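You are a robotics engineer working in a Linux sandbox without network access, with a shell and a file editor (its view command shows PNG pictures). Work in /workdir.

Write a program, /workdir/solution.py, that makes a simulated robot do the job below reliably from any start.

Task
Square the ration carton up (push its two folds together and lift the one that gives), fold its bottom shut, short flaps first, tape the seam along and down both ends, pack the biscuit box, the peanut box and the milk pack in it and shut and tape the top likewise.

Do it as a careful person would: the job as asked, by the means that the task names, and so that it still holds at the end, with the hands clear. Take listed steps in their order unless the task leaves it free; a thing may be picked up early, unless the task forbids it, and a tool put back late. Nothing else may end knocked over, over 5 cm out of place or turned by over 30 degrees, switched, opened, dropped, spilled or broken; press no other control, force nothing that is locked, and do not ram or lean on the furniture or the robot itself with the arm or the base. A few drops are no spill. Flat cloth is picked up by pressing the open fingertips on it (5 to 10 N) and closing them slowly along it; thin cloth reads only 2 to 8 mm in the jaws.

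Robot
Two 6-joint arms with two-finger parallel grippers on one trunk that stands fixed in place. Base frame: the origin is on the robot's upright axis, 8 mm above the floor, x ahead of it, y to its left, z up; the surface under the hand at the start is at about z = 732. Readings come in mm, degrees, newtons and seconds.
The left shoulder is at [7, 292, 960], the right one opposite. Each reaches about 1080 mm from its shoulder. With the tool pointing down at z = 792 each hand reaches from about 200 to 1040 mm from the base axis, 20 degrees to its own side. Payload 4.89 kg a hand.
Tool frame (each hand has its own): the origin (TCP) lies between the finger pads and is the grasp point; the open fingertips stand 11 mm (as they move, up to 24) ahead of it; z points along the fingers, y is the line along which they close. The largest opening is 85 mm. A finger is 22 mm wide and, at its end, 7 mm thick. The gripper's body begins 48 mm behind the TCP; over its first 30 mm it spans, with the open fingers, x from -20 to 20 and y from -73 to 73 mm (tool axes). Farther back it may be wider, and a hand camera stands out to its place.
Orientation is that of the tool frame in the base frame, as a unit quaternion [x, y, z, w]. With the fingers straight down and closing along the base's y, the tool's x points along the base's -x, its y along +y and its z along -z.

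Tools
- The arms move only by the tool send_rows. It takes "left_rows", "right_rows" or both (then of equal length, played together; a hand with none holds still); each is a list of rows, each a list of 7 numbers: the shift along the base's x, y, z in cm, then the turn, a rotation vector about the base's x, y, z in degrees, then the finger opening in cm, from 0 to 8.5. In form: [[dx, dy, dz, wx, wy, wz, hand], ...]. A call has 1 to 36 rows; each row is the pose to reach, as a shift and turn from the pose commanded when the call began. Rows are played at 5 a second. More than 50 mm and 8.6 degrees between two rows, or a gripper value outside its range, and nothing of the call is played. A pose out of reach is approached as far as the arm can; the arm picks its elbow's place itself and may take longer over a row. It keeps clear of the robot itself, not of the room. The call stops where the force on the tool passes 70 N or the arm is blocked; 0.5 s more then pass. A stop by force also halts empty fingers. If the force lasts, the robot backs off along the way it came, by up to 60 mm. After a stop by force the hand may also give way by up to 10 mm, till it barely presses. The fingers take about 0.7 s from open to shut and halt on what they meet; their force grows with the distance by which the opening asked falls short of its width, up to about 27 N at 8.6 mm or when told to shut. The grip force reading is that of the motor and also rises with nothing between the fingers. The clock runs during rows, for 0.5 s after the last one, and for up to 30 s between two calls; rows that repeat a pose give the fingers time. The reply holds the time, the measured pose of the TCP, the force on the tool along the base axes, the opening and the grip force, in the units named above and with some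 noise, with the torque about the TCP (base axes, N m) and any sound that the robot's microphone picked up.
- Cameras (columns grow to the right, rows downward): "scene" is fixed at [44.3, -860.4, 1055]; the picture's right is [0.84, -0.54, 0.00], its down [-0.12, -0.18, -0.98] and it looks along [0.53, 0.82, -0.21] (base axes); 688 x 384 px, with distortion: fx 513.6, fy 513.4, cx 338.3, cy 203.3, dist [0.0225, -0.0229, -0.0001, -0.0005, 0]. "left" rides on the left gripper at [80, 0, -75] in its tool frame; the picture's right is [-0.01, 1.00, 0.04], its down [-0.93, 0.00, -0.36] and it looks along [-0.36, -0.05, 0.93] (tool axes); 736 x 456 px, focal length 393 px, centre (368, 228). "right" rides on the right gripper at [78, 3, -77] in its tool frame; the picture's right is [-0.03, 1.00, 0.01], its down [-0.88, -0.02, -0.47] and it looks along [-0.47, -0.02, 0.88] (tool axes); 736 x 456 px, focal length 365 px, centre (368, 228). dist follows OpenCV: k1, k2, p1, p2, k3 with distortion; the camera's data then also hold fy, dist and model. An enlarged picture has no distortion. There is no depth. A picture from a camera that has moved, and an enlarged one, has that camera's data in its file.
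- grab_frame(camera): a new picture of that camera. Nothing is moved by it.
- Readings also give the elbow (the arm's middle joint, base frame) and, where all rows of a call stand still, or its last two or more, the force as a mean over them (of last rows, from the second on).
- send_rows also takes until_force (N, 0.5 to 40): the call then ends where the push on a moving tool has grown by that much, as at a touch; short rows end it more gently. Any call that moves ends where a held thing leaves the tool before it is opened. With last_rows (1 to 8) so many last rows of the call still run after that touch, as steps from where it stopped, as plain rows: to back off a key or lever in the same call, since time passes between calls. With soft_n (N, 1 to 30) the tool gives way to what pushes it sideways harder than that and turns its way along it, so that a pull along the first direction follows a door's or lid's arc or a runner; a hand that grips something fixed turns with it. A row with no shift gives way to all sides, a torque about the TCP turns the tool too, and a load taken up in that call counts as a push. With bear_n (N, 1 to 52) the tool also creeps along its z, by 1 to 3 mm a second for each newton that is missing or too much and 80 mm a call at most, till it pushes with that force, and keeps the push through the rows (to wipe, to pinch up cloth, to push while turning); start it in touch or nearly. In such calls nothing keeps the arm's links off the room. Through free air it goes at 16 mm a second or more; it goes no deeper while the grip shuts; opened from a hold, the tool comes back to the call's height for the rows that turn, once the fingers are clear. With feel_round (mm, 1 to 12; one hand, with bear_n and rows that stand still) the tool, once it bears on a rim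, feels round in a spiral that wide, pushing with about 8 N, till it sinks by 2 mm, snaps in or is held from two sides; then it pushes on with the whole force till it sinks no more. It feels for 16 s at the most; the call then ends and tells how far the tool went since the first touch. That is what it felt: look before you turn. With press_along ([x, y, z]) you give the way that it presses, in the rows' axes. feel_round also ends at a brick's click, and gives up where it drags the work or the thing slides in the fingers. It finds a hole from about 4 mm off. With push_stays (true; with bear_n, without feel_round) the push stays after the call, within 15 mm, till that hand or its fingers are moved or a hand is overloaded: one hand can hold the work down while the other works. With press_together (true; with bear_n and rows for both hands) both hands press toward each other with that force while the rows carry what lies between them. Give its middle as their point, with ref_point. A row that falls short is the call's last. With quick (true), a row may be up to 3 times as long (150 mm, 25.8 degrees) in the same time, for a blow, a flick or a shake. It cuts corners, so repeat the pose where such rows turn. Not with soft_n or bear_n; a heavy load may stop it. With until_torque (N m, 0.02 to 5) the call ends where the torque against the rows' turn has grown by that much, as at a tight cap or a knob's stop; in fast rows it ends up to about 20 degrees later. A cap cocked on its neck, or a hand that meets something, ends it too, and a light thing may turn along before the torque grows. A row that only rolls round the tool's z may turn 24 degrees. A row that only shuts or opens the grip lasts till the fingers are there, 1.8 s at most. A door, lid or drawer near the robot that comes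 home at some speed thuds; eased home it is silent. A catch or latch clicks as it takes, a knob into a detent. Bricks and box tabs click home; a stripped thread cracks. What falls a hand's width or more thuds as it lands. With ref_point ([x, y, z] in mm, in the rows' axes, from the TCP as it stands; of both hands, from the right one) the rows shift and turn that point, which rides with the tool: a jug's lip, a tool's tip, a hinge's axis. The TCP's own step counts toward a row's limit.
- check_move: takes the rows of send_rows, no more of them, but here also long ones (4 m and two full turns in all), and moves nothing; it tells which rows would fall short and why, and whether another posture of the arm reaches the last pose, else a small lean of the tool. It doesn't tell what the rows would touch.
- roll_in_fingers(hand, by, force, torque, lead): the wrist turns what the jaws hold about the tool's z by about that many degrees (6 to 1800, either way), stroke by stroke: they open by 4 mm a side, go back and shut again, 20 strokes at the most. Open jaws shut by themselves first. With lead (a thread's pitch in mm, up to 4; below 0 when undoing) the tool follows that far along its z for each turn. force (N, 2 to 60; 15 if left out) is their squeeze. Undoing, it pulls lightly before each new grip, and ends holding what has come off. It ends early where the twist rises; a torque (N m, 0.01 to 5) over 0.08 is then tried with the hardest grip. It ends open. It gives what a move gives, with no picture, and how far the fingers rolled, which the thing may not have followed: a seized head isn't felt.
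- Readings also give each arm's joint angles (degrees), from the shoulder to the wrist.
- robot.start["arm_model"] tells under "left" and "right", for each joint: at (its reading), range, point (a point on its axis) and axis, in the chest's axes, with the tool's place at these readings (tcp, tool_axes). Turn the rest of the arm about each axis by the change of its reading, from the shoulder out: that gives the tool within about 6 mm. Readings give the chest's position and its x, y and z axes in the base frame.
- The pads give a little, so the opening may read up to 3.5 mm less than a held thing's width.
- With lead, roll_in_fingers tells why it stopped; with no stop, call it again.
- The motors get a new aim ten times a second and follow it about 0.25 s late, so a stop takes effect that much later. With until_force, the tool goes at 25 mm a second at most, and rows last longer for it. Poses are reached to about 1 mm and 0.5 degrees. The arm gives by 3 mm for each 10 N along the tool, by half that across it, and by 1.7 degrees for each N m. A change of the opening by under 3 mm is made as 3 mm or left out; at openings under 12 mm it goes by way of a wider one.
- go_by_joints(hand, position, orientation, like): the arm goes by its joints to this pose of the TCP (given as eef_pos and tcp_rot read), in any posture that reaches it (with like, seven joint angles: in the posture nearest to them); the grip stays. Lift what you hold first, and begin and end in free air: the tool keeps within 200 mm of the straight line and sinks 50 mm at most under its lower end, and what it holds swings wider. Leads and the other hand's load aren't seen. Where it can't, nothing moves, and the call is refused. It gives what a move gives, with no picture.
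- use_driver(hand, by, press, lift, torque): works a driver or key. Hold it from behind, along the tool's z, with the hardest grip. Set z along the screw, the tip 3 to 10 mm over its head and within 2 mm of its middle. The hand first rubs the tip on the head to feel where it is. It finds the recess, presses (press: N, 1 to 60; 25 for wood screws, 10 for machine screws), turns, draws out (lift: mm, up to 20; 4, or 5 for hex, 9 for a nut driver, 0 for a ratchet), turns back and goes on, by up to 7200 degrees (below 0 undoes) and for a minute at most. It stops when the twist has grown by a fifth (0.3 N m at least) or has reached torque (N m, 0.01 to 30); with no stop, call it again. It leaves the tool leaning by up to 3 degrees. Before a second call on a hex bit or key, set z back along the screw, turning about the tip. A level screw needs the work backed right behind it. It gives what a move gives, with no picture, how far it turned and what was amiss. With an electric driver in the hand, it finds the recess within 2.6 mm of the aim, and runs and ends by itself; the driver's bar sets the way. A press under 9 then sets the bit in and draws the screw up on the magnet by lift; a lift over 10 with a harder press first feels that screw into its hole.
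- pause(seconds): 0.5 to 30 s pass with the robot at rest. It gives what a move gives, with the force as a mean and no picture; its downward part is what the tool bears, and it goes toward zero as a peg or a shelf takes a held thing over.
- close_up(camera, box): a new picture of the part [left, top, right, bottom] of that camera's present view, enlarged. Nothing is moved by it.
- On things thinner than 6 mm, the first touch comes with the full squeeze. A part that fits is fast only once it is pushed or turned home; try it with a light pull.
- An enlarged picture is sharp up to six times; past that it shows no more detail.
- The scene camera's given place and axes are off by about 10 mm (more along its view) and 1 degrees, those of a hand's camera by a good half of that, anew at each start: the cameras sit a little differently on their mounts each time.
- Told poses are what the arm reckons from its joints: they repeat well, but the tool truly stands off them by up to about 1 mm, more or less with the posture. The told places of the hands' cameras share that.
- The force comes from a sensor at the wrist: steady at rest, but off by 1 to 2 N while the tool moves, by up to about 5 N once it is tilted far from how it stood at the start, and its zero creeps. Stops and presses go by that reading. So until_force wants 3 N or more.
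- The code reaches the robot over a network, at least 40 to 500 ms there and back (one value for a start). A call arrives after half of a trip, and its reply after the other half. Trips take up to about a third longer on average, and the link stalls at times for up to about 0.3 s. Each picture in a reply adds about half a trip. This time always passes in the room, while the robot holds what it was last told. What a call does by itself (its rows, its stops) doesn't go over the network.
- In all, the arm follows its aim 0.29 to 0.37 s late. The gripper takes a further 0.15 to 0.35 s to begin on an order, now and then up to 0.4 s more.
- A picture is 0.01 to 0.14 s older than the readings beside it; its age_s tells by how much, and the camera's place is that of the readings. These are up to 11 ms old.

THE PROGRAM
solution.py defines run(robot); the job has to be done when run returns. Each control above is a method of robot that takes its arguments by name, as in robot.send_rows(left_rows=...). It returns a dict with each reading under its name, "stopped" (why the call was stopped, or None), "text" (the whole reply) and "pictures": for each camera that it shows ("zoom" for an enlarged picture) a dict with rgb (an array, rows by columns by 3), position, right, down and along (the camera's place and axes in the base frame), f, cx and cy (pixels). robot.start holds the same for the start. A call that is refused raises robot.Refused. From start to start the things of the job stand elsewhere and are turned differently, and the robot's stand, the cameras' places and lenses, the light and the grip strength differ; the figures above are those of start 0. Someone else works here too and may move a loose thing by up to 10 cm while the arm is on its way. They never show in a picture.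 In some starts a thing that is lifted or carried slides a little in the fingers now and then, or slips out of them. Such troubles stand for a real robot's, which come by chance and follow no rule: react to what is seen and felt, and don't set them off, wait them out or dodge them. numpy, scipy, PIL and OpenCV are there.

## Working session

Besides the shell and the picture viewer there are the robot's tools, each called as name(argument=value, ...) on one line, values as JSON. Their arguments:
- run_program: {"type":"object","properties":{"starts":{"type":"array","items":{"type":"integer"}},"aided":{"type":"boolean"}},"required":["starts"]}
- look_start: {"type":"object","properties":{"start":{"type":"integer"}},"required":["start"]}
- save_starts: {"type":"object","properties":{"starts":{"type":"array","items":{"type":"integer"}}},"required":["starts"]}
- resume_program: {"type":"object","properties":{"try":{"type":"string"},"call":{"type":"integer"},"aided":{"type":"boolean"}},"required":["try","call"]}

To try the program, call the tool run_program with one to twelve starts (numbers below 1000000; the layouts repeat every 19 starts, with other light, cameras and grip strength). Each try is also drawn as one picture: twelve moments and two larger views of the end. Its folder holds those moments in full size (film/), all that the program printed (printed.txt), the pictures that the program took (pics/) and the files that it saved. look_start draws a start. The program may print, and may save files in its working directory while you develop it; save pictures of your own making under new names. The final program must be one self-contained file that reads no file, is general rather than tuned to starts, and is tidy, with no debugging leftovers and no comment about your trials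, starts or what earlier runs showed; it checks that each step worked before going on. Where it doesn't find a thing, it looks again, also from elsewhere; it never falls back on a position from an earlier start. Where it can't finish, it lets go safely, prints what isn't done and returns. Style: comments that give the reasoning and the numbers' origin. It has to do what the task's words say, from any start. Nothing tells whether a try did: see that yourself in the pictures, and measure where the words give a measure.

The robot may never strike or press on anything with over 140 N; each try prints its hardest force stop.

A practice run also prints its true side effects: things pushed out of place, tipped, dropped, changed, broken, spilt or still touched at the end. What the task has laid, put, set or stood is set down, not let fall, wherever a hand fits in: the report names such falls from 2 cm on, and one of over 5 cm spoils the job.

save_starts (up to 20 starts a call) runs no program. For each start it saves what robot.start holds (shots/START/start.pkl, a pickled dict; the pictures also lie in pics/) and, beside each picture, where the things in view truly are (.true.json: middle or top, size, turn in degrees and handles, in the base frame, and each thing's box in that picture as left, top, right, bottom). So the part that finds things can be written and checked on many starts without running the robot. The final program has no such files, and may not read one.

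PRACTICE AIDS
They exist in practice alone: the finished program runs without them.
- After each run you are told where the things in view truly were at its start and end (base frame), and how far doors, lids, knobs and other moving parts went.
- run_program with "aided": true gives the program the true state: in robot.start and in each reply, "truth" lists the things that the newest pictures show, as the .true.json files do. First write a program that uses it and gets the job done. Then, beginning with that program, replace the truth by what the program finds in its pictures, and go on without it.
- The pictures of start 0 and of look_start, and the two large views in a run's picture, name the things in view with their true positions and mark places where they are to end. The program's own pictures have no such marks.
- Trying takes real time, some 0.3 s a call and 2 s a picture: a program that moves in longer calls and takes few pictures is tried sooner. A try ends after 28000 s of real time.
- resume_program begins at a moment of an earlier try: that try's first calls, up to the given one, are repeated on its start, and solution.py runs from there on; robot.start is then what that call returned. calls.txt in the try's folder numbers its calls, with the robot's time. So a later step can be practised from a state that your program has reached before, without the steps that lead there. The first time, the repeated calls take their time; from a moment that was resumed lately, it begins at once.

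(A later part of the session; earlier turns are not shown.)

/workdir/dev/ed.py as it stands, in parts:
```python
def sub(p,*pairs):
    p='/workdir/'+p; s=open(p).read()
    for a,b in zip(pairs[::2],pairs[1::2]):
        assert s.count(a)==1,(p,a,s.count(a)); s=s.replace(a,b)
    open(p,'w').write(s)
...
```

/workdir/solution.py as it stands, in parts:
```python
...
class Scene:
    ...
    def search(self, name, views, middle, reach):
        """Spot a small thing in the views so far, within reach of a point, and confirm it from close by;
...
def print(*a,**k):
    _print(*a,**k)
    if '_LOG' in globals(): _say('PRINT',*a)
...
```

```bash
cd /workdir && cat src/f_scene.py
```

```text
# ------------------------------------------------------------------------------------ the scene

OTHER = {"left": "right", "right": "left"}


def nearer_hand(point):
    """The gun lies far out on the right; for all else the left arm has the freer side."""
    return "left" if point[1] > -200 else "right"


class Scene:
    """Where the things are, kept up to date by looking."""

    def __init__(self, hands):
        self.hands = hands
        self.table = 738.0          # the stated height, good to 10 mm until it has been seen and felt
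        self.pose, self.sizes, self.blocks = {}, {}, {}
        self.shapes = {name: faces[0] for name, faces in FACES.items()}
        self.fallen = set()         # what has slipped from a hand and may now lie anywhere, on any face
        self.calibration = None     # the views of the flat, and its pose in them

    def obstacles(self, *without):
        return [block for name, blocks in self.blocks.items() if name not in without for block in blocks]

    def travel(self, goals, *without, **options):
        self.hands.travel(goals, self.obstacles(*without), self.table, **options)

    def look(self, **wishes):
        """A view by each hand named, as (target, wish for the viewpoint). An idle hand makes way. If the arms
        cannot get there they try roomier poses, and at worst look from where they are."""
        for enough in (30, 90):
            poses = {hand: self.hands.aim[hand] if len(self.hands.load[hand]) else PARKED[hand] for hand in HANDS}
            for hand, (target, wish) in wishes.items():
                poses[hand] = self.hands.viewpoint(hand, target, wish, poses[OTHER[hand]], self.obstacles(), self.table, enough)
            with contextlib.suppress(OutOfReach):
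                self.travel({hand: poses[hand] for hand in HANDS if not len(self.hands.load[hand])}, opening=SHUT)
                break
        return [self.hands.view(hand) for hand in wishes]

    def look_with_both(self, target, azimuth, tilt, distance, roll):
        """The wish is for the left hand; the right one mirrors it."""
        return self.look(left=(target, (azimuth, tilt, distance, roll)), right=(target, (-azimuth, tilt, distance, -roll)))

    def look_round(self, hand, target, *wishes):
        """Views by one hand, each (azimuth from the arm's foot, tilt, distance)."""
        foot = np.degrees(np.arctan2(*(ARM_BASE[hand] - target)[1::-1]))
        return [self.look(**{hand: (target, (foot + azimuth, tilt, distance, foot + azimuth))})[0]
                for azimuth, tilt, distance in wishes]

    def keep(self, name, pose, sizes=()):
        self.pose[name], self.sizes[name] = pose, sizes
        if name in GOODS:
            self.blocks[name] = [Block(pose.copy(), sizes)]
        else:
            self.blocks[name] = gun_blocks(pose @ self.shapes[name].lie) if name == "gun" else leaflet_blocks(pose)

    def keep_carton(self, shape, pose, sizes=None):
        corners = np.concatenate([corners for _, corners in shape.solids(*(shape.sizes if sizes is None else sizes))])
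        low, high = corners.min(0), corners.max(0)
        self.shapes["carton"], self.pose["carton"], self.sizes["carton"] = shape, pose, sizes
        self.blocks["carton"] = [Block(pose @ shift(*(low + high)[:2] / 2), (*(high - low)[:2], high[2]))]

    def survey(self):
        """Find everything. Until the leaflet is known, the hands stay above its height."""
        self.blocks["unknown"] = [layer(self.table, 255)]
        self.hands.grip(HANDS, SHUT)
        views = []
        for ahead, apart in ((520, 200), (830, 200), (380, 80), (680, 380)):
            views += self.look(**{hand: ((ahead, side * apart - 180, self.table), (180, 20, 560, 180))
                                  for hand, side in zip(HANDS, (1, -1))})
            flat, score = spot(views, FLAT.patches, self.table, (650, -150), 480, range(0, 360, 6))
            if len(views) > 2 and score > 0.4:
                break
        else:
            raise Trouble("the flat carton was not found")

        # Seen from several sides and with the wrists rolled, the flat shows how the cameras really sit.
        middle = (flat @ FLAT_MIDDLE)[:3, 3]
        for wish in ((140, 28, 540, 230), (110, 38, 560, 120), (80, 22, 470, 20), (150, 20, 310, 150)):
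            views += self.look_with_both(middle, *wish)
        flat, _, _ = settle(views, FLAT, flat, rise=15, reaches=(30, 16, 8, 4), cameras=list(self.hands.cameras.values()))
        self.table, self.calibration = flat[2, 3], (views[:], flat.copy())
        self.keep_carton(FLAT, flat)

        self.find_leaflet(views, middle)
        self.blocks["unknown"] = [layer(self.table, 110)]
        for name in FACES:
            self.search(name, views, middle, 560)
        del self.blocks["unknown"]

    def find_leaflet(self, views, middle):
        """It stands somewhere behind the work. The views that this takes are added to those given."""
        for side in (0, -250, 250):
            views += self.look_with_both(middle + (300, side, 60), 160, 35, 600, 170)
            leaflet, score = spot(views, LEAFLET.patches, self.table, middle, 520, range(-90, 91, 3), self.blocks["carton"])
            if score > 0.3:
                return self.keep("leaflet", leaflet)
        raise Trouble("the leaflet, which the arms have to keep clear of, was not found")

    def set_table(self, height):
        """Take over the height that was felt, which also tells how far forward the cameras sit."""
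        if self.calibration:
            (views, flat), self.calibration = self.calibration, None
            settle(views, FLAT, shift(z=height - flat[2, 3]) @ flat, cameras=list(self.hands.cameras.values()))
        for pose in list(self.pose.values()) + [block.pose for block in self.obstacles()]:
            pose[2, 3] += height - self.table
        self.table = height

    def bench(self):
        under = [block.corners() for name in ("carton", *FACES) for block in self.blocks[name][:1]]
        return Bench(self.table, np.vstack(under + [apply(self.pose["leaflet"], outline(0, LEAFLET_WIDTH))]))

    def faces(self, name, doubt):
        """The ways a thing may lie. One of the goods that does not show at once may have been tipped over."""
        return FACES[name] if name in self.fallen or doubt and name in GOODS else [self.shapes[name]]

    def search(self, name, views, middle, reach):
        """Spot a small thing in the views so far, within reach of a point, and confirm it from close by;
        failing that, look over more of the table."""
        wrong = []
        for azimuth in (90, -90, 135, 45, -45, -135):
            taken = self.obstacles("unknown", "leaflet", name) + wrong[-2:]
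            pose, score = max((spot(views, shape.patches, self.table, middle, reach, range(0, shape.period, 10), taken)
                               for shape in self.faces(name, wrong)), key=lambda result: result[1])
            if score > FAINT and self.locate(name, pose):
                return
            wrong.append(Block(pose, (90, 90, 60)))
            target = middle + 0.68 * reach * (X * cosd(azimuth) + Y * sind(azimuth))
            views += self.look_round(nearer_hand(target), target, (0, 35, 480))
        raise Trouble(f"the {name} was not found")

    def locate(self, name, near):
        """Measure a small thing from close by. Tells whether it is there, within 130 mm of that pose."""
        target, taken = near[:3, 3] + 30 * Z, self.obstacles("unknown", "leaflet", name)
        hand, distance = nearer_hand(target), 400 if name == "gun" else 300
        views, best, enough = [], (None, None, 0), 0.42 if name == "gun" else 0.55
        for sides in (((50, 38), (-50, 38), (0, 10)), ((0, 45), (110, 30), (-110, 30))):
            views += self.look_round(hand, target, *[(*side, distance) for side in sides])
            # The newest views alone tell more if it was moved meanwhile.
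            for some, shape in itertools.product({len(views), 3}, self.faces(name, len(views) > 3)):
                best = max(best, (*find(views[-some:], shape, self.table, target, 130, taken), shape), key=lambda result: result[2])
            if best[2] > 0.7:
                break
        if best[2] > enough:
            self.shapes[name] = best[3]
            self.keep(name, *best[:2])
            self.fallen.discard(name)
        return best[2] > enough

    def locate_carton(self, *others):
        """Measure the carton, which the last step has left about as it is known to be, or in one of the other shapes."""
        expected, views = self.pose["carton"], []
        for wish in ((120, 40, 480, 120), (165, 35, 540, 165), (70, 35, 540, 70)):
            views += self.look_with_both(self.blocks["carton"][0].corners().mean(0), *wish)
            found = [(self.shapes["carton"], *settle(views, self.shapes["carton"], expected))]
            if found[0][3] < 0.6:
                yaws = yaw_of(expected) + np.arange(-60, 61, 6)
                found += [(shape, *find(views[-4:], shape, self.table, expected[:3, 3], 150, yaws=yaws))
                          for shape in (self.shapes["carton"], *others)]
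            shape, pose, sizes, support = max(found, key=lambda result: result[3])
            if support > (0.6 if len(views) < 6 else 0.4):
                return self.keep_carton(shape, pose, sizes)
        raise Trouble("the carton does not look as it should")

    def find_again(self, name):
        if name == "carton":
            self.locate_carton()
        elif name in self.fallen or not self.locate(name, self.pose[name]):
            last = self.pose[name][:3, 3]
            self.search(name, self.look_round(nearer_hand(last), last, (30, 25, 520), (-30, 25, 520)), last, 340)

    def still_there(self, name, hands):
        """How well the cameras of those hands, from where they are, see a thing in its known place."""
        views, shape, known = [self.hands.view(hand) for hand in hands], self.shapes[name], self.pose[name]
        pose, _, support = settle(views, shape, known, self.sizes[name], reaches=(8, 4))
        if name in GOODS:           # a box that has moved lengthwise still fits with its long edges
            elsewhere, _, better = find(views, shape, self.table, known[:3, 3], 110, self.obstacles("leaflet", name))
            pose = elsewhere if better > support + 0.05 else pose
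        return support if norm((pose - known)[:3, 3]) < 9 else 0.0

    def glance(self, name):
        """See that a small thing is where it was, and find it again if not."""
        target = self.pose[name][:3, 3] + 30 * Z
        hand = nearer_hand(target)
        self.look_round(hand, target, (0, 25, 320))
        if self.still_there(name, [hand]) < 0.5:
            self.find_again(name)

    def lies_in_carton(self, name):
        middle = self.pose["carton"][:3, 3]
        views = self.look_round(nearer_hand(middle), middle + 30 * Z, (60, 10, 440), (-60, 10, 440))
        return any(spot(views, shape.patches, self.table + 2 * BOARD, middle, 70, range(0, 180, 10))[1] > 3 * FAINT for shape in FACES[name])

    def looks_bare(self, rim):
        """Whether the far end, the seam or the near end is seen to lack tape."""
        carton, top, yaw = self.pose["carton"], top_of(rim), yaw_of(self.pose["carton"])
        far, near = apply(carton, [(-END - 65, 0, top - 20), (END, 0, top - 20)])
        views = self.look(right=(far, (yaw + 180, 15, 190, yaw + 90))) + self.look(left=(near, (yaw, 45, 270, yaw - 60)))
        down = top - np.linspace(12, 56, 8)
        return any(bare_share(views, carton, points, normal) > 0.25 for points, normal in (
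            ([(-END, 0, z) for z in down], -X), ([(x, 0, top) for x in np.linspace(-95, 95, 20)], Z), ([(END, 0, z) for z in down], X)))
```

View /workdir/dev/m.png

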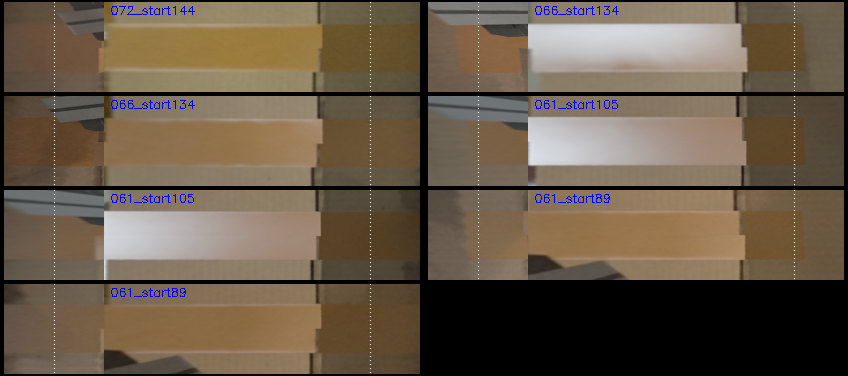

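```bash
cd /workdir && cat src/a_geo.py src/e_hands.py
```

```text
"""Erect, tape, pack and close the ration carton.

Lengths are in mm, angles in degrees, forces in N. A pose is a 4 x 4 matrix in the base frame
unless said otherwise. The file has five parts: geometry and a model of the arms, the hands'
paths for each step, the planner that picks places where those paths fit, vision, and the job.
"""
import contextlib
import itertools
import types

import cv2
import numpy as np
from scipy import ndimage
from scipy.optimize import least_squares
from scipy.spatial import ConvexHull
from scipy.spatial.transform import Rotation

# ------------------------------------------------------------------------------------- geometry

X, Y, Z = np.eye(3)
HANDS = ("left", "right")
inv = np.linalg.inv
norm = np.linalg.norm


class Trouble(Exception):
    """A step did not come out as it should."""


class OutOfReach(Trouble):
    """An arm cannot get to where it is wanted."""


def sind(angle):
    return np.sin(np.radians(angle))


def cosd(angle):
    return np.cos(np.radians(angle))


def wrap(angle, period=360):
    return (angle + period / 2) % period - period / 2


def shift(x=0.0, y=0.0, z=0.0):
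    pose = np.eye(4)
    pose[:3, 3] = x, y, z
    return pose


def turn(axis, angle=1.0):
    pose = np.eye(4)
    pose[:3, :3] = cv2.Rodrigues(np.radians(np.asarray(axis, float) * angle))[0]
    return pose


def place(x, y, z, yaw):
    return shift(x, y, z) @ turn(Z, yaw)


def yaw_of(pose):
    return np.degrees(np.arctan2(pose[1, 0], pose[0, 0]))


def apply(pose, points):
    """Points carried by one pose or by each of many."""
    return np.asarray(points, float) @ np.swapaxes(pose[..., :3, :3], -1, -2) + pose[..., None, :3, 3]


def difference(a, b):
    """Shift and rotation vector, in base axes, that lead from pose a to pose b."""
    return b[:3, 3] - a[:3, 3], Rotation.from_matrix(b[:3, :3] @ a[:3, :3].T).as_rotvec(degrees=True)


def apart(a, b, mm, degrees):
    step, spin = difference(a, b)
    return norm(step) > mm or norm(spin) > degrees


def blend(a, b, part):
    step, spin = difference(a, b)
    pose = turn(spin, part) @ a
    pose[:3, 3] = a[:3, 3] + part * step
    return pose


def refine(path, mm, degrees):
    """Fill in a path of pose tuples so that no step is longer than given; the first is left out."""
    fine = []
    for here, there in zip(path, path[1:]):
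        sizes = [max(norm(s) / mm, norm(r) / degrees) for s, r in map(difference, here, there)]
        count = max(1, int(np.ceil(max(sizes) - 1e-6)))
        fine += [[blend(a, b, (k + 1) / count) for a, b in zip(here, there)] for k in range(count)]
    return fine


def past_corner(a, b):
    return np.hypot(np.maximum(a, 0), np.maximum(b, 0)) + np.minimum(np.maximum(a, b), 0)


class Block:
    """A cuboid of that size standing on the origin of its pose; its upright edges may be rounded."""

    def __init__(self, pose, size, rounding=0.0):
        self.pose, self.size, self.rounding = pose, np.asarray(size, float), rounding

    def distance(self, points):
        x, y, z = np.moveaxis(abs((points - self.pose[:3, 3]) @ self.pose[:3, :3] - self.size * Z / 2) - self.size / 2, -1, 0)
        return past_corner(past_corner(x + self.rounding, y + self.rounding) - self.rounding, z)

    def corners(self):
        return apply(self.pose, self.size * list(itertools.product((-.5, .5), (-.5, .5), (0, 1))))


# ----------------------------------------------------------------------------------- the things

# The carton is a standard slotted case; the creases hinge at the board's inner face.
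LENGTH, WIDTH, HEIGHT, BOARD, FLAP = 210.0, 140.0, 114.5, 3.5, 71.0
END, SIDE = LENGTH / 2 + BOARD, WIDTH / 2 + BOARD       # from its middle to the walls' outer faces
CREASE = 55.5                                           # from its middle to a long flap's crease
SHORT_DROP = 4.0                                        # the short flaps hinge that much lower
SPAN = CREASE + FLAP                                    # from its middle to the open flaps' edges
RIM_INVERTED, RIM_UPRIGHT = SPAN + CREASE, HEIGHT / 2 + CREASE      # upper creases over the table
# The flat's frame lies under the middle of its lower long wall, x toward the fold that gives,
# y toward the top flaps. A standing carton's frame lies under its middle, x along the seam.
FLAT_MIDDLE = shift(WIDTH / 2)
FLAT_SIZE = (LENGTH + WIDTH, 2 * SPAN, 11.0)

# The tape gun's frame: on the side plate that it lies on, x toward the nose.
ROLL, ROLL_RADIUS, HUB_RADIUS, ROLL_TOP = (36.0, 9.5), 54.5, 38.0, 54.0
ROLLER, ROLLER_RADIUS, TAPE_WIDTH = (141.0, -50.0, 28.0), 12.5, 48.0
HANDLE, HANDLE_SIZE = shift(-87, -18, 13), (127.0, 21.0, 30.0)
GUN_BALLS = np.array([[36, 9, 28, 58], [95, -22, 28, 34], [135, -44, 28, 29], [-132, -18, 28, 22]], float)
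NOSE = shift(ROLLER[0] + ROLLER_RADIUS, ROLLER[1])
# After a fall it may lie on the roll's face, or stand on edge: on the butt and either the roll's rim or the roller.
ON_ROLL = shift(z=2 * ROLLER[2]) @ turn(X, 180)
ON_EDGE = [shift(z=height) @ turn(Y, pitch) @ turn(X, roll) @ shift(z=-ROLLER[2])
           for height, pitch, roll in ((49.7, -22.1, -90), (45.6, -6.6, 90))]

# The leaflet is an A3 sheet on a stand; its frame lies under the middle of its lower edge, x to its back.
LEAFLET_WIDTH, LEAFLET_HEIGHT, LEAFLET_LEAN = 420.0, 297.0, 27.0


def gun_blocks(pose):
    return [Block(pose @ shift(*ROLL), (110, 110, 58), 55), Block(pose @ place(108, -26, 0, -35), (104, 56, 54), 20),
            Block(pose @ HANDLE, HANDLE_SIZE)]


def leaflet_blocks(pose):
    return [Block(pose @ turn(Y, LEAFLET_LEAN) @ shift(60), (120, LEAFLET_WIDTH, LEAFLET_HEIGHT))]


def layer(bottom, height):
    """A block that spans the whole table, wherever that stands."""
    return Block(place(850, -150, bottom, 0), (1200, 1800, height))


def outline(length, width, z=0.0, count=6):
    """Points round a level rectangle."""
    ring = np.array([[1, 1], [-1, 1], [-1, -1], [1, -1], [1, 1]]) * [length / 2, width / 2]
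    points = np.concatenate([np.linspace(a, b, count, endpoint=False) for a, b in zip(ring, ring[1:])])
    return np.c_[points, np.full(len(points), z)]


# ------------------------------------------------------------------------------------- the arms

# Link lengths and places are those of robot.start["arm_model"]; the radii wrap the visible shells.
UPPER_ARM, FOREARM, WRIST_SIDE, WRIST_LINK, WRIST_TO_TCP = 425.0, 392.0, 134.0, 100.0, 242.0
ARM_BASE = {"left": np.array([60.0, 420.0, 960.0]), "right": np.array([60.0, -420.0, 960.0])}
UPPER_BALLS, FORE_BALLS, ARM_BALLS = 8, 19, 28          # where each part ends in an arm's list of balls
LINK_MARGIN = 30.0                                      # what the controller keeps round a link; grippers may come closer
OPEN, SHUT = 85.0, 0.0
PAD = 11.0                                              # half a finger's width


def tip_ahead(opening):
    """How far the fingertips stand ahead of the TCP; the linkage draws them back as it opens."""
    return np.interp(opening, (0, 22, 45, 65, 85), (24.2, 24, 22, 18, 11))


def hand_balls(opening):
    """Gripper, camera and plug block as balls (x, y, z, radius) in the tool's frame."""
    wide = opening / OPEN
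    jaw = [(opening / 2 + 2, tip_ahead(opening) - 8, 9), (opening / 2 + 6, -6, 12),
           (20 + 37 * wide, -32, 18), (30 * wide, -42, 18), (42 + 13 * wide, -62, 20)]
    body = [(0, 0, -75, 30), (0, 0, -120, 40), (0, 0, -165, 40), (79, 0, -92, 20), (-38, 0, -97, 24)]
    return np.array([(0, s * y, z, r) for y, z, r in jaw for s in (1, -1)] + body, float)


def ball_gap(a, a_radii, b, b_radii, margin):
    square = (a * a).sum(2)[:, :, None] + (b * b).sum(2)[:, None] - 2 * a @ b.transpose(0, 2, 1)
    return (np.sqrt(np.maximum(square, 0)) - (a_radii[:, None] + b_radii + margin)).min((1, 2))


def arm_balls(hand, poses, tool):
    """Solve the elbow-up posture along one path or several. Returns, for one pose after the other, the balls of
    arm and tool and what is left to the joints' ends and to the robot's own body, a degree counting as 3 mm."""
    def dot(a, b):
        return (a * b).sum(1)

    side, base = (1 if hand == "left" else -1), ARM_BASE[hand]
    length, poses = poses.shape[-3], poses.reshape(-1, 4, 4)
    x, z = poses[:, :3, 0], poses[:, :3, 2]
    wrist = poses[:, :3, 3] - WRIST_TO_TCP * z
    out = wrist - base
    pan = np.arctan2(out[:, 1], out[:, 0]) + side * np.arcsin(np.minimum(1, WRIST_SIDE / norm(out[:, :2], axis=1)))
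    ahead = np.stack([np.cos(pan), np.sin(pan), 0 * pan], 1)
    across = np.cross(Z, ahead)
    link = np.cross(z, across)
    link /= norm(link, axis=1, keepdims=True) + 1e-9
    knuckle = wrist - WRIST_LINK * link
    far, high = dot(knuckle - base, ahead), knuckle[:, 2] - base[2]
    stretch = np.hypot(far, high)
    bend = np.arccos(np.clip((stretch ** 2 - UPPER_ARM ** 2 - FOREARM ** 2) / (2 * UPPER_ARM * FOREARM), -1, 1))
    lift = np.arctan2(far, high) - np.arctan2(FOREARM * np.sin(bend), UPPER_ARM + FOREARM * np.cos(bend))
    elbow = base + UPPER_ARM * (ahead * np.sin(lift)[:, None] + Z * np.cos(lift)[:, None])
    pitch = np.degrees(lift + bend + np.arctan2(link[:, 2], dot(link, ahead)))
    swing = np.degrees(np.arccos(abs(dot(z, across)).clip(0, 1)))
    roll = np.degrees(np.unwrap(np.arctan2(dot(x, np.cross(link, z)), -dot(x, link)).reshape(-1, length))).ravel()

    inner, cuff = -side * 138 * across, knuckle + side * 127 * across
    links = [(base + inner, elbow + inner, 55, 8), (elbow + inner / 2, elbow, 55, 2), (elbow, cuff, 42, 9),
             (cuff, knuckle, 44, 4), (knuckle - 25 * link, wrist, 44, 4), (wrist - 45 * z, wrist, 42, 1)]
    balls = np.concatenate([np.linspace(a, b, n, axis=1) for a, b, _, n in links] + [apply(poses, tool[:, :3])], 1)
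    radii = np.concatenate([[r] * n for _, _, r, n in links] + [tool[:, 3]])

    # The body: a mast behind the middle, the bench under both arms, and the arm's own foot.
    mast = norm(balls[..., :2] - (-35, 0), axis=2) - 50
    bench = np.maximum(balls[..., 0] - 175, balls[..., 2] - 800)
    foot = np.maximum(norm(balls[..., :2] - base[:2], axis=2) - 65, balls[..., 2] - 1030)
    foot[:, :FORE_BALLS] = np.inf
    spare = [1.5 * (810 - stretch), stretch - 152, 3 * (swing - 18), 3 * (170 - abs(roll)), 3 * (165 - abs(pitch - 103)),
             (np.minimum.reduce([mast, bench, foot]) - radii).min(1),
             ball_gap(balls[:, :UPPER_BALLS], radii[:UPPER_BALLS], balls[:, ARM_BALLS:], radii[ARM_BALLS:], LINK_MARGIN)]
    return balls, radii, spare


def gaps(poses, tools, blocks, table, moving=HANDS):
    """Every gap that matters, in mm, at each posture of one path or several: to the joints' ends, the robot itself
    and the things. poses and tools are dicts by hand; a hand that is not moving only counts as being in the other's way."""
    spare, arms = [], []
    for hand in poses:
        balls, radii, own = arm_balls(hand, np.asarray(poses[hand]), tools[hand])
        arms.append((balls, radii))
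        if hand in moving:
            low, low_radii = balls[:, FORE_BALLS - 3:], radii[FORE_BALLS - 3:]
            over_table = (balls[:, :ARM_BALLS, 2] - radii[:ARM_BALLS]).min(1) - table
            spare += own + [2 * over_table - 10]        # unlike the loose things, it does not give way
            spare += [(block.distance(low) - low_radii).min(1) for block in blocks]
    if len(arms) == 2:
        (a, ra), (b, rb) = arms
        spare.append(ball_gap(a, ra, b, rb, LINK_MARGIN * (np.minimum.outer(range(len(ra)), range(len(rb))) < ARM_BALLS)))
    return np.array(spare)


def clearance(poses, *others):
    """The least of the gaps at each posture."""
    return gaps(poses, *others).min(0).reshape(np.shape(next(iter(poses.values())))[:-2])

# ------------------------------------------------------------------------------------ the hands

def sight(target, azimuth, tilt, distance, roll):
    """The tool's pose with its camera at that azimuth, tilt and distance from a target. The target lies
    20 degrees off the tool's axis, in the part of the picture that the fingers leave free."""
    return (place(*target, azimuth) @ turn(Y, tilt) @ turn(Z, roll - azimuth) @ turn(X, 180) @ shift(z=-distance)
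            @ turn(Y, 20) @ shift(-79, 0, 76))


SPEED, SPIN = 220.0, 40.0   # a second: just under what a row may take
GIVE = 0.25                 # mm a newton: between the arm's stated give along the tool and across it
NOTHING = np.zeros((0, 4))
PARKED = {"left": finger(430, 330, 1090, 180, 0), "right": finger(400, -620, 1090, 180, 0)}


class Hands:
    """Both arms: the poses commanded, moves along paths and round obstacles, and pictures."""

    def __init__(self, robot):
        self.robot, self.reading = robot, robot.start
        self.aim = {hand: self.pose(hand) for hand in HANDS}
        self.opening = {hand: min(OPEN, self.width(hand)) for hand in HANDS}
        self.load = dict.fromkeys(HANDS, NOTHING)       # what a hand holds, as balls in its frame
        self.cameras = {hand: Camera() for hand in HANDS}
        self.heard = []

    def pose(self, hand):
        pose = shift(*self.reading[hand + "_eef_pos"])
        pose[:3, :3] = Rotation.from_quat(self.reading[hand + "_tcp_rot"]).as_matrix()
        return pose

    def force(self, hand):
        return np.array(self.reading[hand + "_ft_force"], float)

    def width(self, hand):
        return self.reading[hand + "_gripper_width"]

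    def squeeze(self, hand):
        return self.reading[hand + "_gripper_force"]

    def tool(self, hand, opening=None):
        """The hand and its load as balls. The load may have shifted in the fingers, so it gets 15 mm more."""
        return np.vstack([hand_balls(self.width(hand) if opening is None else opening), self.load[hand] + (0, 0, 0, 15)])

    def balls(self, hand):
        centres, radii, _ = arm_balls(hand, self.pose(hand)[None], hand_balls(self.width(hand)))
        return np.c_[centres[0], radii]

    def note(self, reply):
        self.reading = {**self.reading, **reply}
        self.heard += reply.get("heard", "").replace(",", " ").split()
        return reply

    def hear(self, sound):
        """How often that sound came since the last time of asking."""
        count, self.heard = self.heard.count(sound), []
        return count

    def wait(self, seconds):
        self.note(self.robot.pause(seconds=seconds))

    def view(self, hand):
        picture = self.note(self.robot.grab_frame(camera=hand))["pictures"][hand]
        return View(self.cameras[hand], picture, np.vstack([self.balls(each) for each in HANDS]))

    def rows(self, hands, steps):
        rows = {hand + "_rows": [] for hand in hands}
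        for k, hand in enumerate(hands):
            last = np.zeros(3)
            for step, twist in (difference(self.aim[hand], poses[k]) for poses in steps):
                # Past half a turn the rotation vector has to grow on instead of flipping over.
                last = twist * (1 - 360 / norm(twist)) if norm(twist - last) > 180 else twist
                rows[hand + "_rows"].append([*(step / 10).tolist(), *last.tolist(), self.opening[hand] / 10])
        return rows

    def can_follow(self, route):
        """Ask the robot, which knows its own body better than the model does, about all but the last step."""
        steps = refine(route, 30, 6)[:-1]
        with contextlib.suppress(self.robot.Refused):
            if steps:
                reply = self.note(self.robot.check_move(**self.rows(HANDS, steps[::1 + len(steps) // 36])))
                return "hand would fall short" not in reply["text"]
        return True

    def move(self, who, path, speed=SPEED, spin=SPIN, hold=0, opening=None, carrying=False, **options):
        """Follow a path: poses for one hand, or tuples of poses for a tuple of hands. Speeds are per second
        and hold counts rows at the end. Tells whether a touch, asked for by until_force, ended it."""
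        hands, path = ((who,), [[pose] for pose in path]) if who in HANDS else (who, list(path))
        if opening is not None:
            self.opening.update(dict.fromkeys(hands, float(np.clip(opening, SHUT, OPEN))))
        steps = refine([[self.aim[hand] for hand in hands]] + path, speed / 5, spin / 5)
        steps += steps[-1:] * hold
        for first in range(0, len(steps), 36):
            part, meant = steps[first:first + 36], dict(self.aim)
            try:
                reply = self.note(self.robot.send_rows(**self.rows(hands, part), **options))
            except self.robot.Refused as refusal:
                raise Trouble(f"a move was refused ({refusal})") from None
            meant.update(zip(hands, part[-1]))
            # A stop or a pose out of reach leaves the command where the tool is.
            short = "out of reach" in reply["text"] or "would meet" in reply["text"]
            let_go = bool(reply["stopped"]) and "left the tool" in reply["text"]
            loose = HANDS if let_go else hands if reply["stopped"] or short else ()
            self.aim = {hand: self.pose(hand) if hand in loose else meant[hand] for hand in HANDS}
            for hand in HANDS:      # fingers that reach the opening asked hold nothing
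                if len(self.load[hand]) and (let_go and f"({hand} hand)" in reply["text"] or self.width(hand) < self.opening[hand] + 0.3):
                    self.load[hand] = NOTHING
                    raise Trouble("the load slipped from the fingers")
            if let_go and carrying:
                raise Trouble("the carton slipped from the hands")
            if let_go:
                return self.carry_on(hands, meant, steps[first:], speed, spin, options)
            if reply["stopped"] and "until_force" in options:
                return True
            if reply["stopped"]:
                raise Trouble(f"a move was stopped ({reply['stopped']})")
            if short and max(norm(self.aim[hand][:3, 3] - meant[hand][:3, 3]) for hand in hands) > 12:
                raise OutOfReach("an arm did not reach its pose")
        return False

    def carry_on(self, hands, meant, steps, speed, spin, options):
        """Open fingers that leave the card count as losing a held thing, which halts both arms."""
        for hand in set(HANDS) - set(hands):
            self.move(hand, [meant[hand]], speed=40)
        reached = np.argmin([norm(poses[0][:3, 3] - self.aim[hands[0]][:3, 3]) for poses in steps[:36]])
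        return self.move(hands, steps[reached:], speed, spin, **options)

    def touch(self, hand, beyond, force=4.0):
        """Go toward a pose till the hand meets something, and tell whether it did."""
        return self.move(hand, [beyond], speed=15, spin=10, hold=1, until_force=force)

    def press(self, hand, path, force, direction, speed=40):
        """Follow a path while bearing on a surface. The command creeps along as far as the hand went and
        the arm gave."""
        self.move(hand, path, speed, hold=5, bear_n=force, press_along=direction.tolist())
        creep = (self.pose(hand) - self.aim[hand])[:3, 3] @ direction + GIVE * force
        self.aim[hand] = shift(*creep * direction) @ self.aim[hand]

    def grip(self, who, opening):
        hands = (who,) if who in HANDS else who
        if any(abs(self.opening[hand] - opening) > 0.1 for hand in hands):
            self.move(hands, [[self.aim[hand] for hand in hands]], hold=2, opening=opening)

    def routes(self, start, goal):
        """Ways from one posture to another, the plainest first: straight, over the top, one hand after
        the other, and by way of the parking poses or of poses scattered round the straight way."""
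        def raised(poses, height, back=0.0):        # an outstretched arm has to draw back to rise
            return [shift(-back, 0, height) @ pose if norm(a - b) > 1 else pose for pose, a, b in zip(poses, start, goal)]

        yield [start, goal]
        parked, scatter = [PARKED[hand] for hand in HANDS], np.random.default_rng(0)
        for height in (50, 120, 220):
            yield [start, raised(start, height), raised(goal, height), goal]
        for height in (0, 60, 160):
            up, over = raised(start, height), raised(goal, height)
            for via in ([up[0], over[1]], [over[0], up[1]]):
                yield [start, up, via, over, goal]
        for attempt in range(360):
            up, over = (raised(end, *scatter.uniform(0, (180, 150 * (attempt % 2)))) for end in (start, goal))
            via = []
            for a, b, rest in zip(up, over, parked):
                pose = blend(blend(a, b, scatter.uniform()), rest, min(1, scatter.uniform(0, 1.5)))
                pose = shift(*scatter.normal(0, attempt / 2, 3)) @ pose @ turn(scatter.normal(0, attempt / 8, 3))
                via.append(pose if norm(a - b) > 1 else a)
            yield [start, up, via, over, goal]

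    def carrying_routes(self, start, goal, table):
        """Ways for a hand with a load. Should that slip, it is best low and over the table, so the load keeps
        over the straight line between its two places, and the lowest ways come first."""
        def foot(pose):
            centres = apply(pose, self.load[hand][:, :3])
            return np.append(centres[:, :2].mean(0), (centres[:, 2] - self.load[hand][:, 3]).min())

        def path():
            ends = np.array([foot(a), foot(b)])
            along, turned, risen = np.sort(scatter.uniform((0, -0.5, -0.5), (1, 1.5, 1.5), (3, 3)).clip(0, 1), axis=0).T
            feet = ends[0] + np.c_[along, along, risen] * (ends[1] - ends[0])
            feet[:, 2] += scatter.uniform(0, 50) * (feet[:, 2] > ends[:, 2].max() - 20)
            poses = [blend(blend(a, b, part), PARKED[hand], max(0, scatter.uniform(-5, 1))) for part in turned]
            return [a, *[shift(*point - foot(pose)) @ pose for point, pose in zip(feet, poses)], b]

        def exposure(poses):
            return sum(max(norm(step) / SPEED, norm(twist) / SPIN) * (foot(here)[2] + foot(there)[2] - 2 * table)
                       for here, there in zip(poses, poses[1:]) for step, twist in [difference(here, there)])

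        scatter = np.random.default_rng(0)
        for hand, a, b in zip(HANDS, start, goal):
            if len(self.load[hand]) and apart(a, b, 1, 1):
                for poses in sorted([[a, b]] + [path() for _ in range(500)], key=exposure):
                    yield [[pose if each == hand else blend(*ends, part) for each, *ends in zip(HANDS, start, goal)]
                           for pose, part in zip(poses, np.linspace(0, 1, len(poses)))]

    def travel(self, goals, blocks, table, opening=None):
        """Go through free air to the poses given by hand; the other hand stays as it is."""
        hands = tuple(hand for hand in HANDS if hand in goals)
        start = [self.aim[hand] for hand in HANDS]
        goal = [goals.get(hand, self.aim[hand]) for hand in HANDS]
        tools = {hand: self.tool(hand, max(self.width(hand), (opening or 0) * (hand in goals))) for hand in HANDS}

        def room(postures):
            return gaps(dict(zip(HANDS, np.swapaxes(postures, 0, 1))), tools, blocks + [layer(table - 40, 40)], table, hands)

        # Ask for 20 mm in every gap all the way, but near the ends for no more than they have themselves.
        # Ways that give this come first; then the best of those that at least touch nothing.
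        def free(routes):
            first, last, tight = room([start]), room([goal]), []
            for route in routes:
                found = room(refine(route, 20, 6))
                count = np.arange(found.shape[1])
                spare = (found - np.minimum(np.minimum(first + 2 * count, last + 2 * count[::-1]), 20)).min()
                if spare > -4:
                    yield route
                elif (found > np.minimum(np.minimum(first, last) - 8, 0)).all():
                    tight.append((-spare, len(tight), route))
            yield from (route for _, _, route in sorted(tight))

        kinds = (self.carrying_routes(start, goal, table), self.routes(start, goal))
        chosen = next((route for routes in kinds for route in itertools.islice(free(routes), 8) if self.can_follow(route)), None)
        if chosen is None:
            raise OutOfReach("there is no free way for the arms")
        self.move(hands, [[pose for hand, pose in zip(HANDS, poses) if hand in goals] for poses in chosen[1:]], hold=1, opening=opening)
        # In free air the reading is the better guide, so the next move takes out what error is left.
        self.aim.update({hand: self.pose(hand) for hand in hands})

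    def viewpoint(self, hand, target, wish, other, blocks, table, enough):
        """The pose nearest to the wish (azimuth, tilt, distance, roll) that leaves the arm enough room, with
        the other hand at its pose and nothing in the line of sight."""
        changes = np.array(list(itertools.product((0, -25, 25, -60, 60), (0, -12, 12, -25, 25), (0, -60, 70, 150),
                                                  (0, -30, 30, -65, 65, -110, 110))))
        poses = np.array([sight(target, *values) for values in wish + changes])
        both_poses = {each: (poses if each == hand else np.broadcast_to(other, poses.shape))[:, None] for each in HANDS}
        room = clearance(both_poses, {each: self.tool(each, OPEN) for each in HANDS}, blocks, table, (hand,))[:, 0]
        rays = np.linspace(apply(poses, [(79, 0, -76)])[:, 0], target, 16, axis=1)
        for block in blocks:
            if block.distance(np.asarray(target)) > 0:
                room = np.minimum(room, np.maximum(15 + block.distance(rays[:, :-1]).min(1), 8))
        return poses[np.argmax(np.minimum(room, enough) - abs(changes) @ (0.08, 0.15, 0.03, 0.04))]
```

```bash
cd /workdir && dev/mk.sh final && python3 - <<'E'
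import ast,re,collections
s=open('solution.py').read(); t=ast.parse(s)
uses=collections.Counter()
for n in ast.walk(t):
    if isinstance(n,ast.Name) and isinstance(n.ctx,ast.Load): uses[n.id]+=1
    if isinstance(n,ast.Attribute) and isinstance(n.ctx,ast.Load): uses[n.attr]+=1
defs=[n.name for n in ast.walk(t) if isinstance(n,(ast.FunctionDef,ast.ClassDef))]
defs+=[x.id for n in t.body if isinstance(n,ast.Assign) for g in n.targets for x in ast.walk(g) if isinstance(x,ast.Name)]
defs+=[n.attr for n in ast.walk(t) if isinstance(n,ast.Attribute) and isinstance(n.ctx,ast.Store)]
defs+=[(a.asname or a.name) for n in t.body if isinstance(n,(ast.Import,ast.ImportFrom)) for a in n.names]
print('unused',sorted({d for d in defs if not uses[d]}))
for f in ast.walk(t):
    if isinstance(f,ast.FunctionDef):
        st={x.id for x in ast.walk(f) if isinstance(x,ast.Name) and isinstance(x.ctx,ast.Store)}|{a.arg for a in f.args.args}
        ld={x.id for x in ast.walk(f) if isinstance(x,ast.Name) and isinstance(x.ctx,ast.Load)}
        u=st-ld-{'_','self'}
        if u: print(f.name,u)
print('long lines',sum(len(l)>130 for l in s.split('\n')),max(map(len,s.split('\n'))))
print([l for l in s.split('\n') if re.search(r'truth|open\(|pickle|trial|\bruns?\b.*\d|layout|start \d|debug|TODO',l)])
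E
grep -nE '"""|# ' src/c_plan.py src/d_vision.py | cut -d: -f3- | sed 's/^ *//' | cut -c1-170 | head -110; dev/mk.sh
```

```text
unused ['ndimage', 'run']
long lines 18 141
['        normals = runs[:, ::-1] * (1, -1) / norm(runs, axis=1, keepdims=True)', '            return np.mean([sample(image, lines + along * runs[:, None]) for along in np.linspace(-0.4, 0.4, 7)], axis=0)', '        # The roller has to run within 10 mm of the seam, so the other camera sees how the gun sits now.']
# ---------------------------------------------------------------------------------- the planner
ENOUGH = 35.0               # more room than this is no better
"""An outline with enough points inside it that none of the goods fits between them."""
"""A hand's balls, with those of a load whose pose in the tool's frame is given."""
"""The ways to do one step, the preferred values of each option first. path(*option) gives a few
key postures. Where a way is poor in itself, limit(*option) is the most that its room counts for."""
"""The room that the best way leaves with the work at that frame, and that way. Every tight gap
counts against a way, so that one which all ways share does not hide the others."""
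"""order is 1 where the fold that gives lies at the right hand, else -1."""
"""Folding and taping whichever side of the carton is up."""
# The flatter the gun meets the near end, the harder a weak grip can press the roller on it.
"""The way to slide a thing with that rim over the table: straight, or round a corner."""
"""As for a step; the way is a list of poses. Gliding past a thing takes a quarter of the room
that working beside it does, and it need not keep farther off than it begins."""
"""What is known of the table: its height, and that it reaches under all that was found on it."""
"""Enough where all the points are on the table, and fast less where they may hang over."""
"""Of (frame, cost, room for the carton) pick the one whose tightest step has the most room for its cost.
Returns that room, the frame and the way to do each step."""
if room - cost <= worth and name != "slide":    # this step will likely rule out the next one too
"""Where to square the carton and stand it up: where it lies, or after a short drag."""
# The flaps may hang over the table's edge; the wall that the carton will rest on may not.
"""The room and the way for a step that the right hand does alone."""
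"""The arm's room for picking the gun up from there."""
"""Sliding the lying gun by its handle; the way is the route and the grip."""
"""The room and the way for towing the gun to the nearest place that it can well be picked up from."""
"""The way for towing it home, or as near to there as the arm reaches."""
"""The grip on the pack, and the path that swings the gun till its butt points within 15 degrees of the arm."""
"""The right hand's path that stands the gun on its nose, as steeply as there is room for. Held level
in the air, the heavy roll would twist the handle between the pads."""
"""The path that lays a gun on edge flat, by choice onto its plate."""
"""For a gun that has fallen: the right hand's grip on it once it hangs, and the paths that hoist it and lay it at home."""
"""The standing carton's two ends are alike; let x be the one that points toward the robot."""
"""A place and turn of the carton at which it can be shut and taped and, if it is bottom up, turned over."""
if rim == RIM_INVERTED:     # its flaps swing out as it turns over
if rim == RIM_UPRIGHT and apart(there, facing(carton), 1, 1):       # once it is full it is best left alone
"""The two hands' grip, in the flat's frame, for sliding it along a route."""
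"""Which hand does a step alone, the other one being parked: the room, the hand and the way."""
"""The hand and its grip on a flap for sliding the standing carton along a route. At the top, only
the short flaps stay upright."""
"""For one of the goods: the room, the hand, its grip in the thing's frame and its pose in the carton."""
lying = not end and thing.size[2] < 60      # with a pack that has fallen over, the fingertips may end on the boxes
"""The upright carton's body, its spread long flaps and its upright short ones."""
"""The step of packing one of the goods from beside the opened carton."""
# Its neighbours are as near wherever the carton stands, so only the leaflet counts here.
"""The room and the route, if any is needed, to where the gripper can get at all the goods, each given with its slot."""
"""Where to drag a box that lies too near to something for the fingers: the hand, its pose on the box and the route."""
# --------------------------------------------------------------------------------------- vision
# Things are first spotted by their colours on maps of the table that all views are projected onto.
# A model's outline is then fitted to the edges in those views. The scene camera is not used: the
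# hands' cameras can be calibrated by moving them, and they can go where the view is clear.
"""What has been learnt of one hand's camera: its colour cast and how far off it sits on its mount."""
SPREAD = np.array([5, 5, 5, 0.6, 0.6, 0.6])         # the stated errors of its place and axes
"""One picture, how much each pixel looks like each colour, and which pixels the robot hides."""
# Ratios of the channels do not depend on shading. The first views are wide ones, mostly of grey
# steel and floor, so their median ratio is the cast. Glare and deep shadow have no colour.
# In these terms card is about (0.2, 0.3), its print (-0.1, 0.3), red things (0.7, 0.1), the
# biscuit box (0.2, 1.2), tape (0.4, 0.8) and the milk pack's band (-0.3, -0.5).
for name in ("red", "yellow", "green"):             # fill in the lettering
self.colour["blue"] = cv2.dilate(self.colour["blue"], np.ones((15, 15)))    # from above it is a thin line
"""From 0 to 1 for each of a grid of points, and the less the fewer views show it. Pixels of the
taken blocks belong to something else."""
FAINT = 0.08                # a template scores up to this much on the bare table
"""The best place for a template within reach of a point, and its score up to 1. A patch is
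(colour, x, y, z, length, width, weight), with a negative weight where the colour must not be."""
off_table = (xs < 210) | (np.hypot(xs, ys) > 1350)      # on the robot's own bench, or far out of reach
"""Patches for a level rectangle of one colour with none of it around."""
"""How a thing looks: patches to spot it by, and convex solids, each (colour, corners), to fit.
The solids may depend on sizes, which the fit may change by about their spread."""
"""The standing carton, about square, its upper flaps at about those angles inward from upright."""
"""The taped carton after the first of the two quarter turns in that way."""
"""The two long boards, and what lies between the short ones."""
"""Glare can bleach a box, but the rim of its top always shows. Sizes vary by some percent."""
"""The tape gun in one way of resting. Solids and patches are given in its own frame, which lie puts on the table."""
# The print lies on the long wall next to the fold that gives, which tells the flat's ends apart. The flat
# gapes by 2 degrees, and the boards stop just short of the creases.
# On its roll the gun is tipped a little by the hub's knob, and the steel plate hides half the roll and the handle's root.
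# The leaflet bears two rows of four brown drawings on white.
# The ways in which each small thing can lie: as it is put out, then as it may come to rest after a fall.
# The milk pack is as pale as the table but for its blue band, so it is fitted to edges of any colour.
"""Cut the solids' outlines into short pieces and find the edge within reach, in mm, of each.
strengths."""
# The table mirrors a wall, so the wall's foot may show no edge.
# The steepest change of the picture gives the place; the thing's colour has to end there.
for other, (its_colour, _) in enumerate(solids):    # no edge shows against the same colour, or behind a plain part
"""Fit model(values), a list of solids in the base frame, and the mounts of the cameras named.
Returns the values and the share of the outline in view that lies on an edge."""
# Far-off edges count less and less; the guesses hold whatever the edges leave open.
"""Fit a thing that stands on the table, whose height is known to rise. Returns pose, sizes and support."""
"""A few poses and sizes near a first guess at which the picture changes most across a box's upper rim."""
# The top's border is of one plain colour all round.
"""Spot a thing and fit it. Returns pose, sizes and support, which is 0 where its colour is missing."""
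"""The share of those points on the tape's track at which a face of the carton is in plain view and changes its
colour at neither edge of the track. Glare can hide tape, so the best view counts."""
return np.mean(plain & (contrast < 0.13))       # bare card gives up to 0.1, tape from 0.25 on
"""The grip as it is now, and its support. The gun can pivot between the pads and slide along them."""
```

```bash
cd /workdir && python3 - <<'E'
exec(open('dev/ed.py').read())
sub('src/a_geo.py','from scipy import ndimage\n','',
'''unless said otherwise. The file has five parts: geometry and a model of the arms, the hands'
paths for each step, the planner that picks places where those paths fit, vision, and the job.''',
'''unless said otherwise. In order, the file holds: geometry and models of the things and the arms,
the hands' paths for each step, the planner that picks places where those paths fit, vision, the
hands' moves, the record of where things are, and the job.''')
E
dev/mk.sh
```

```text
(no output)
```

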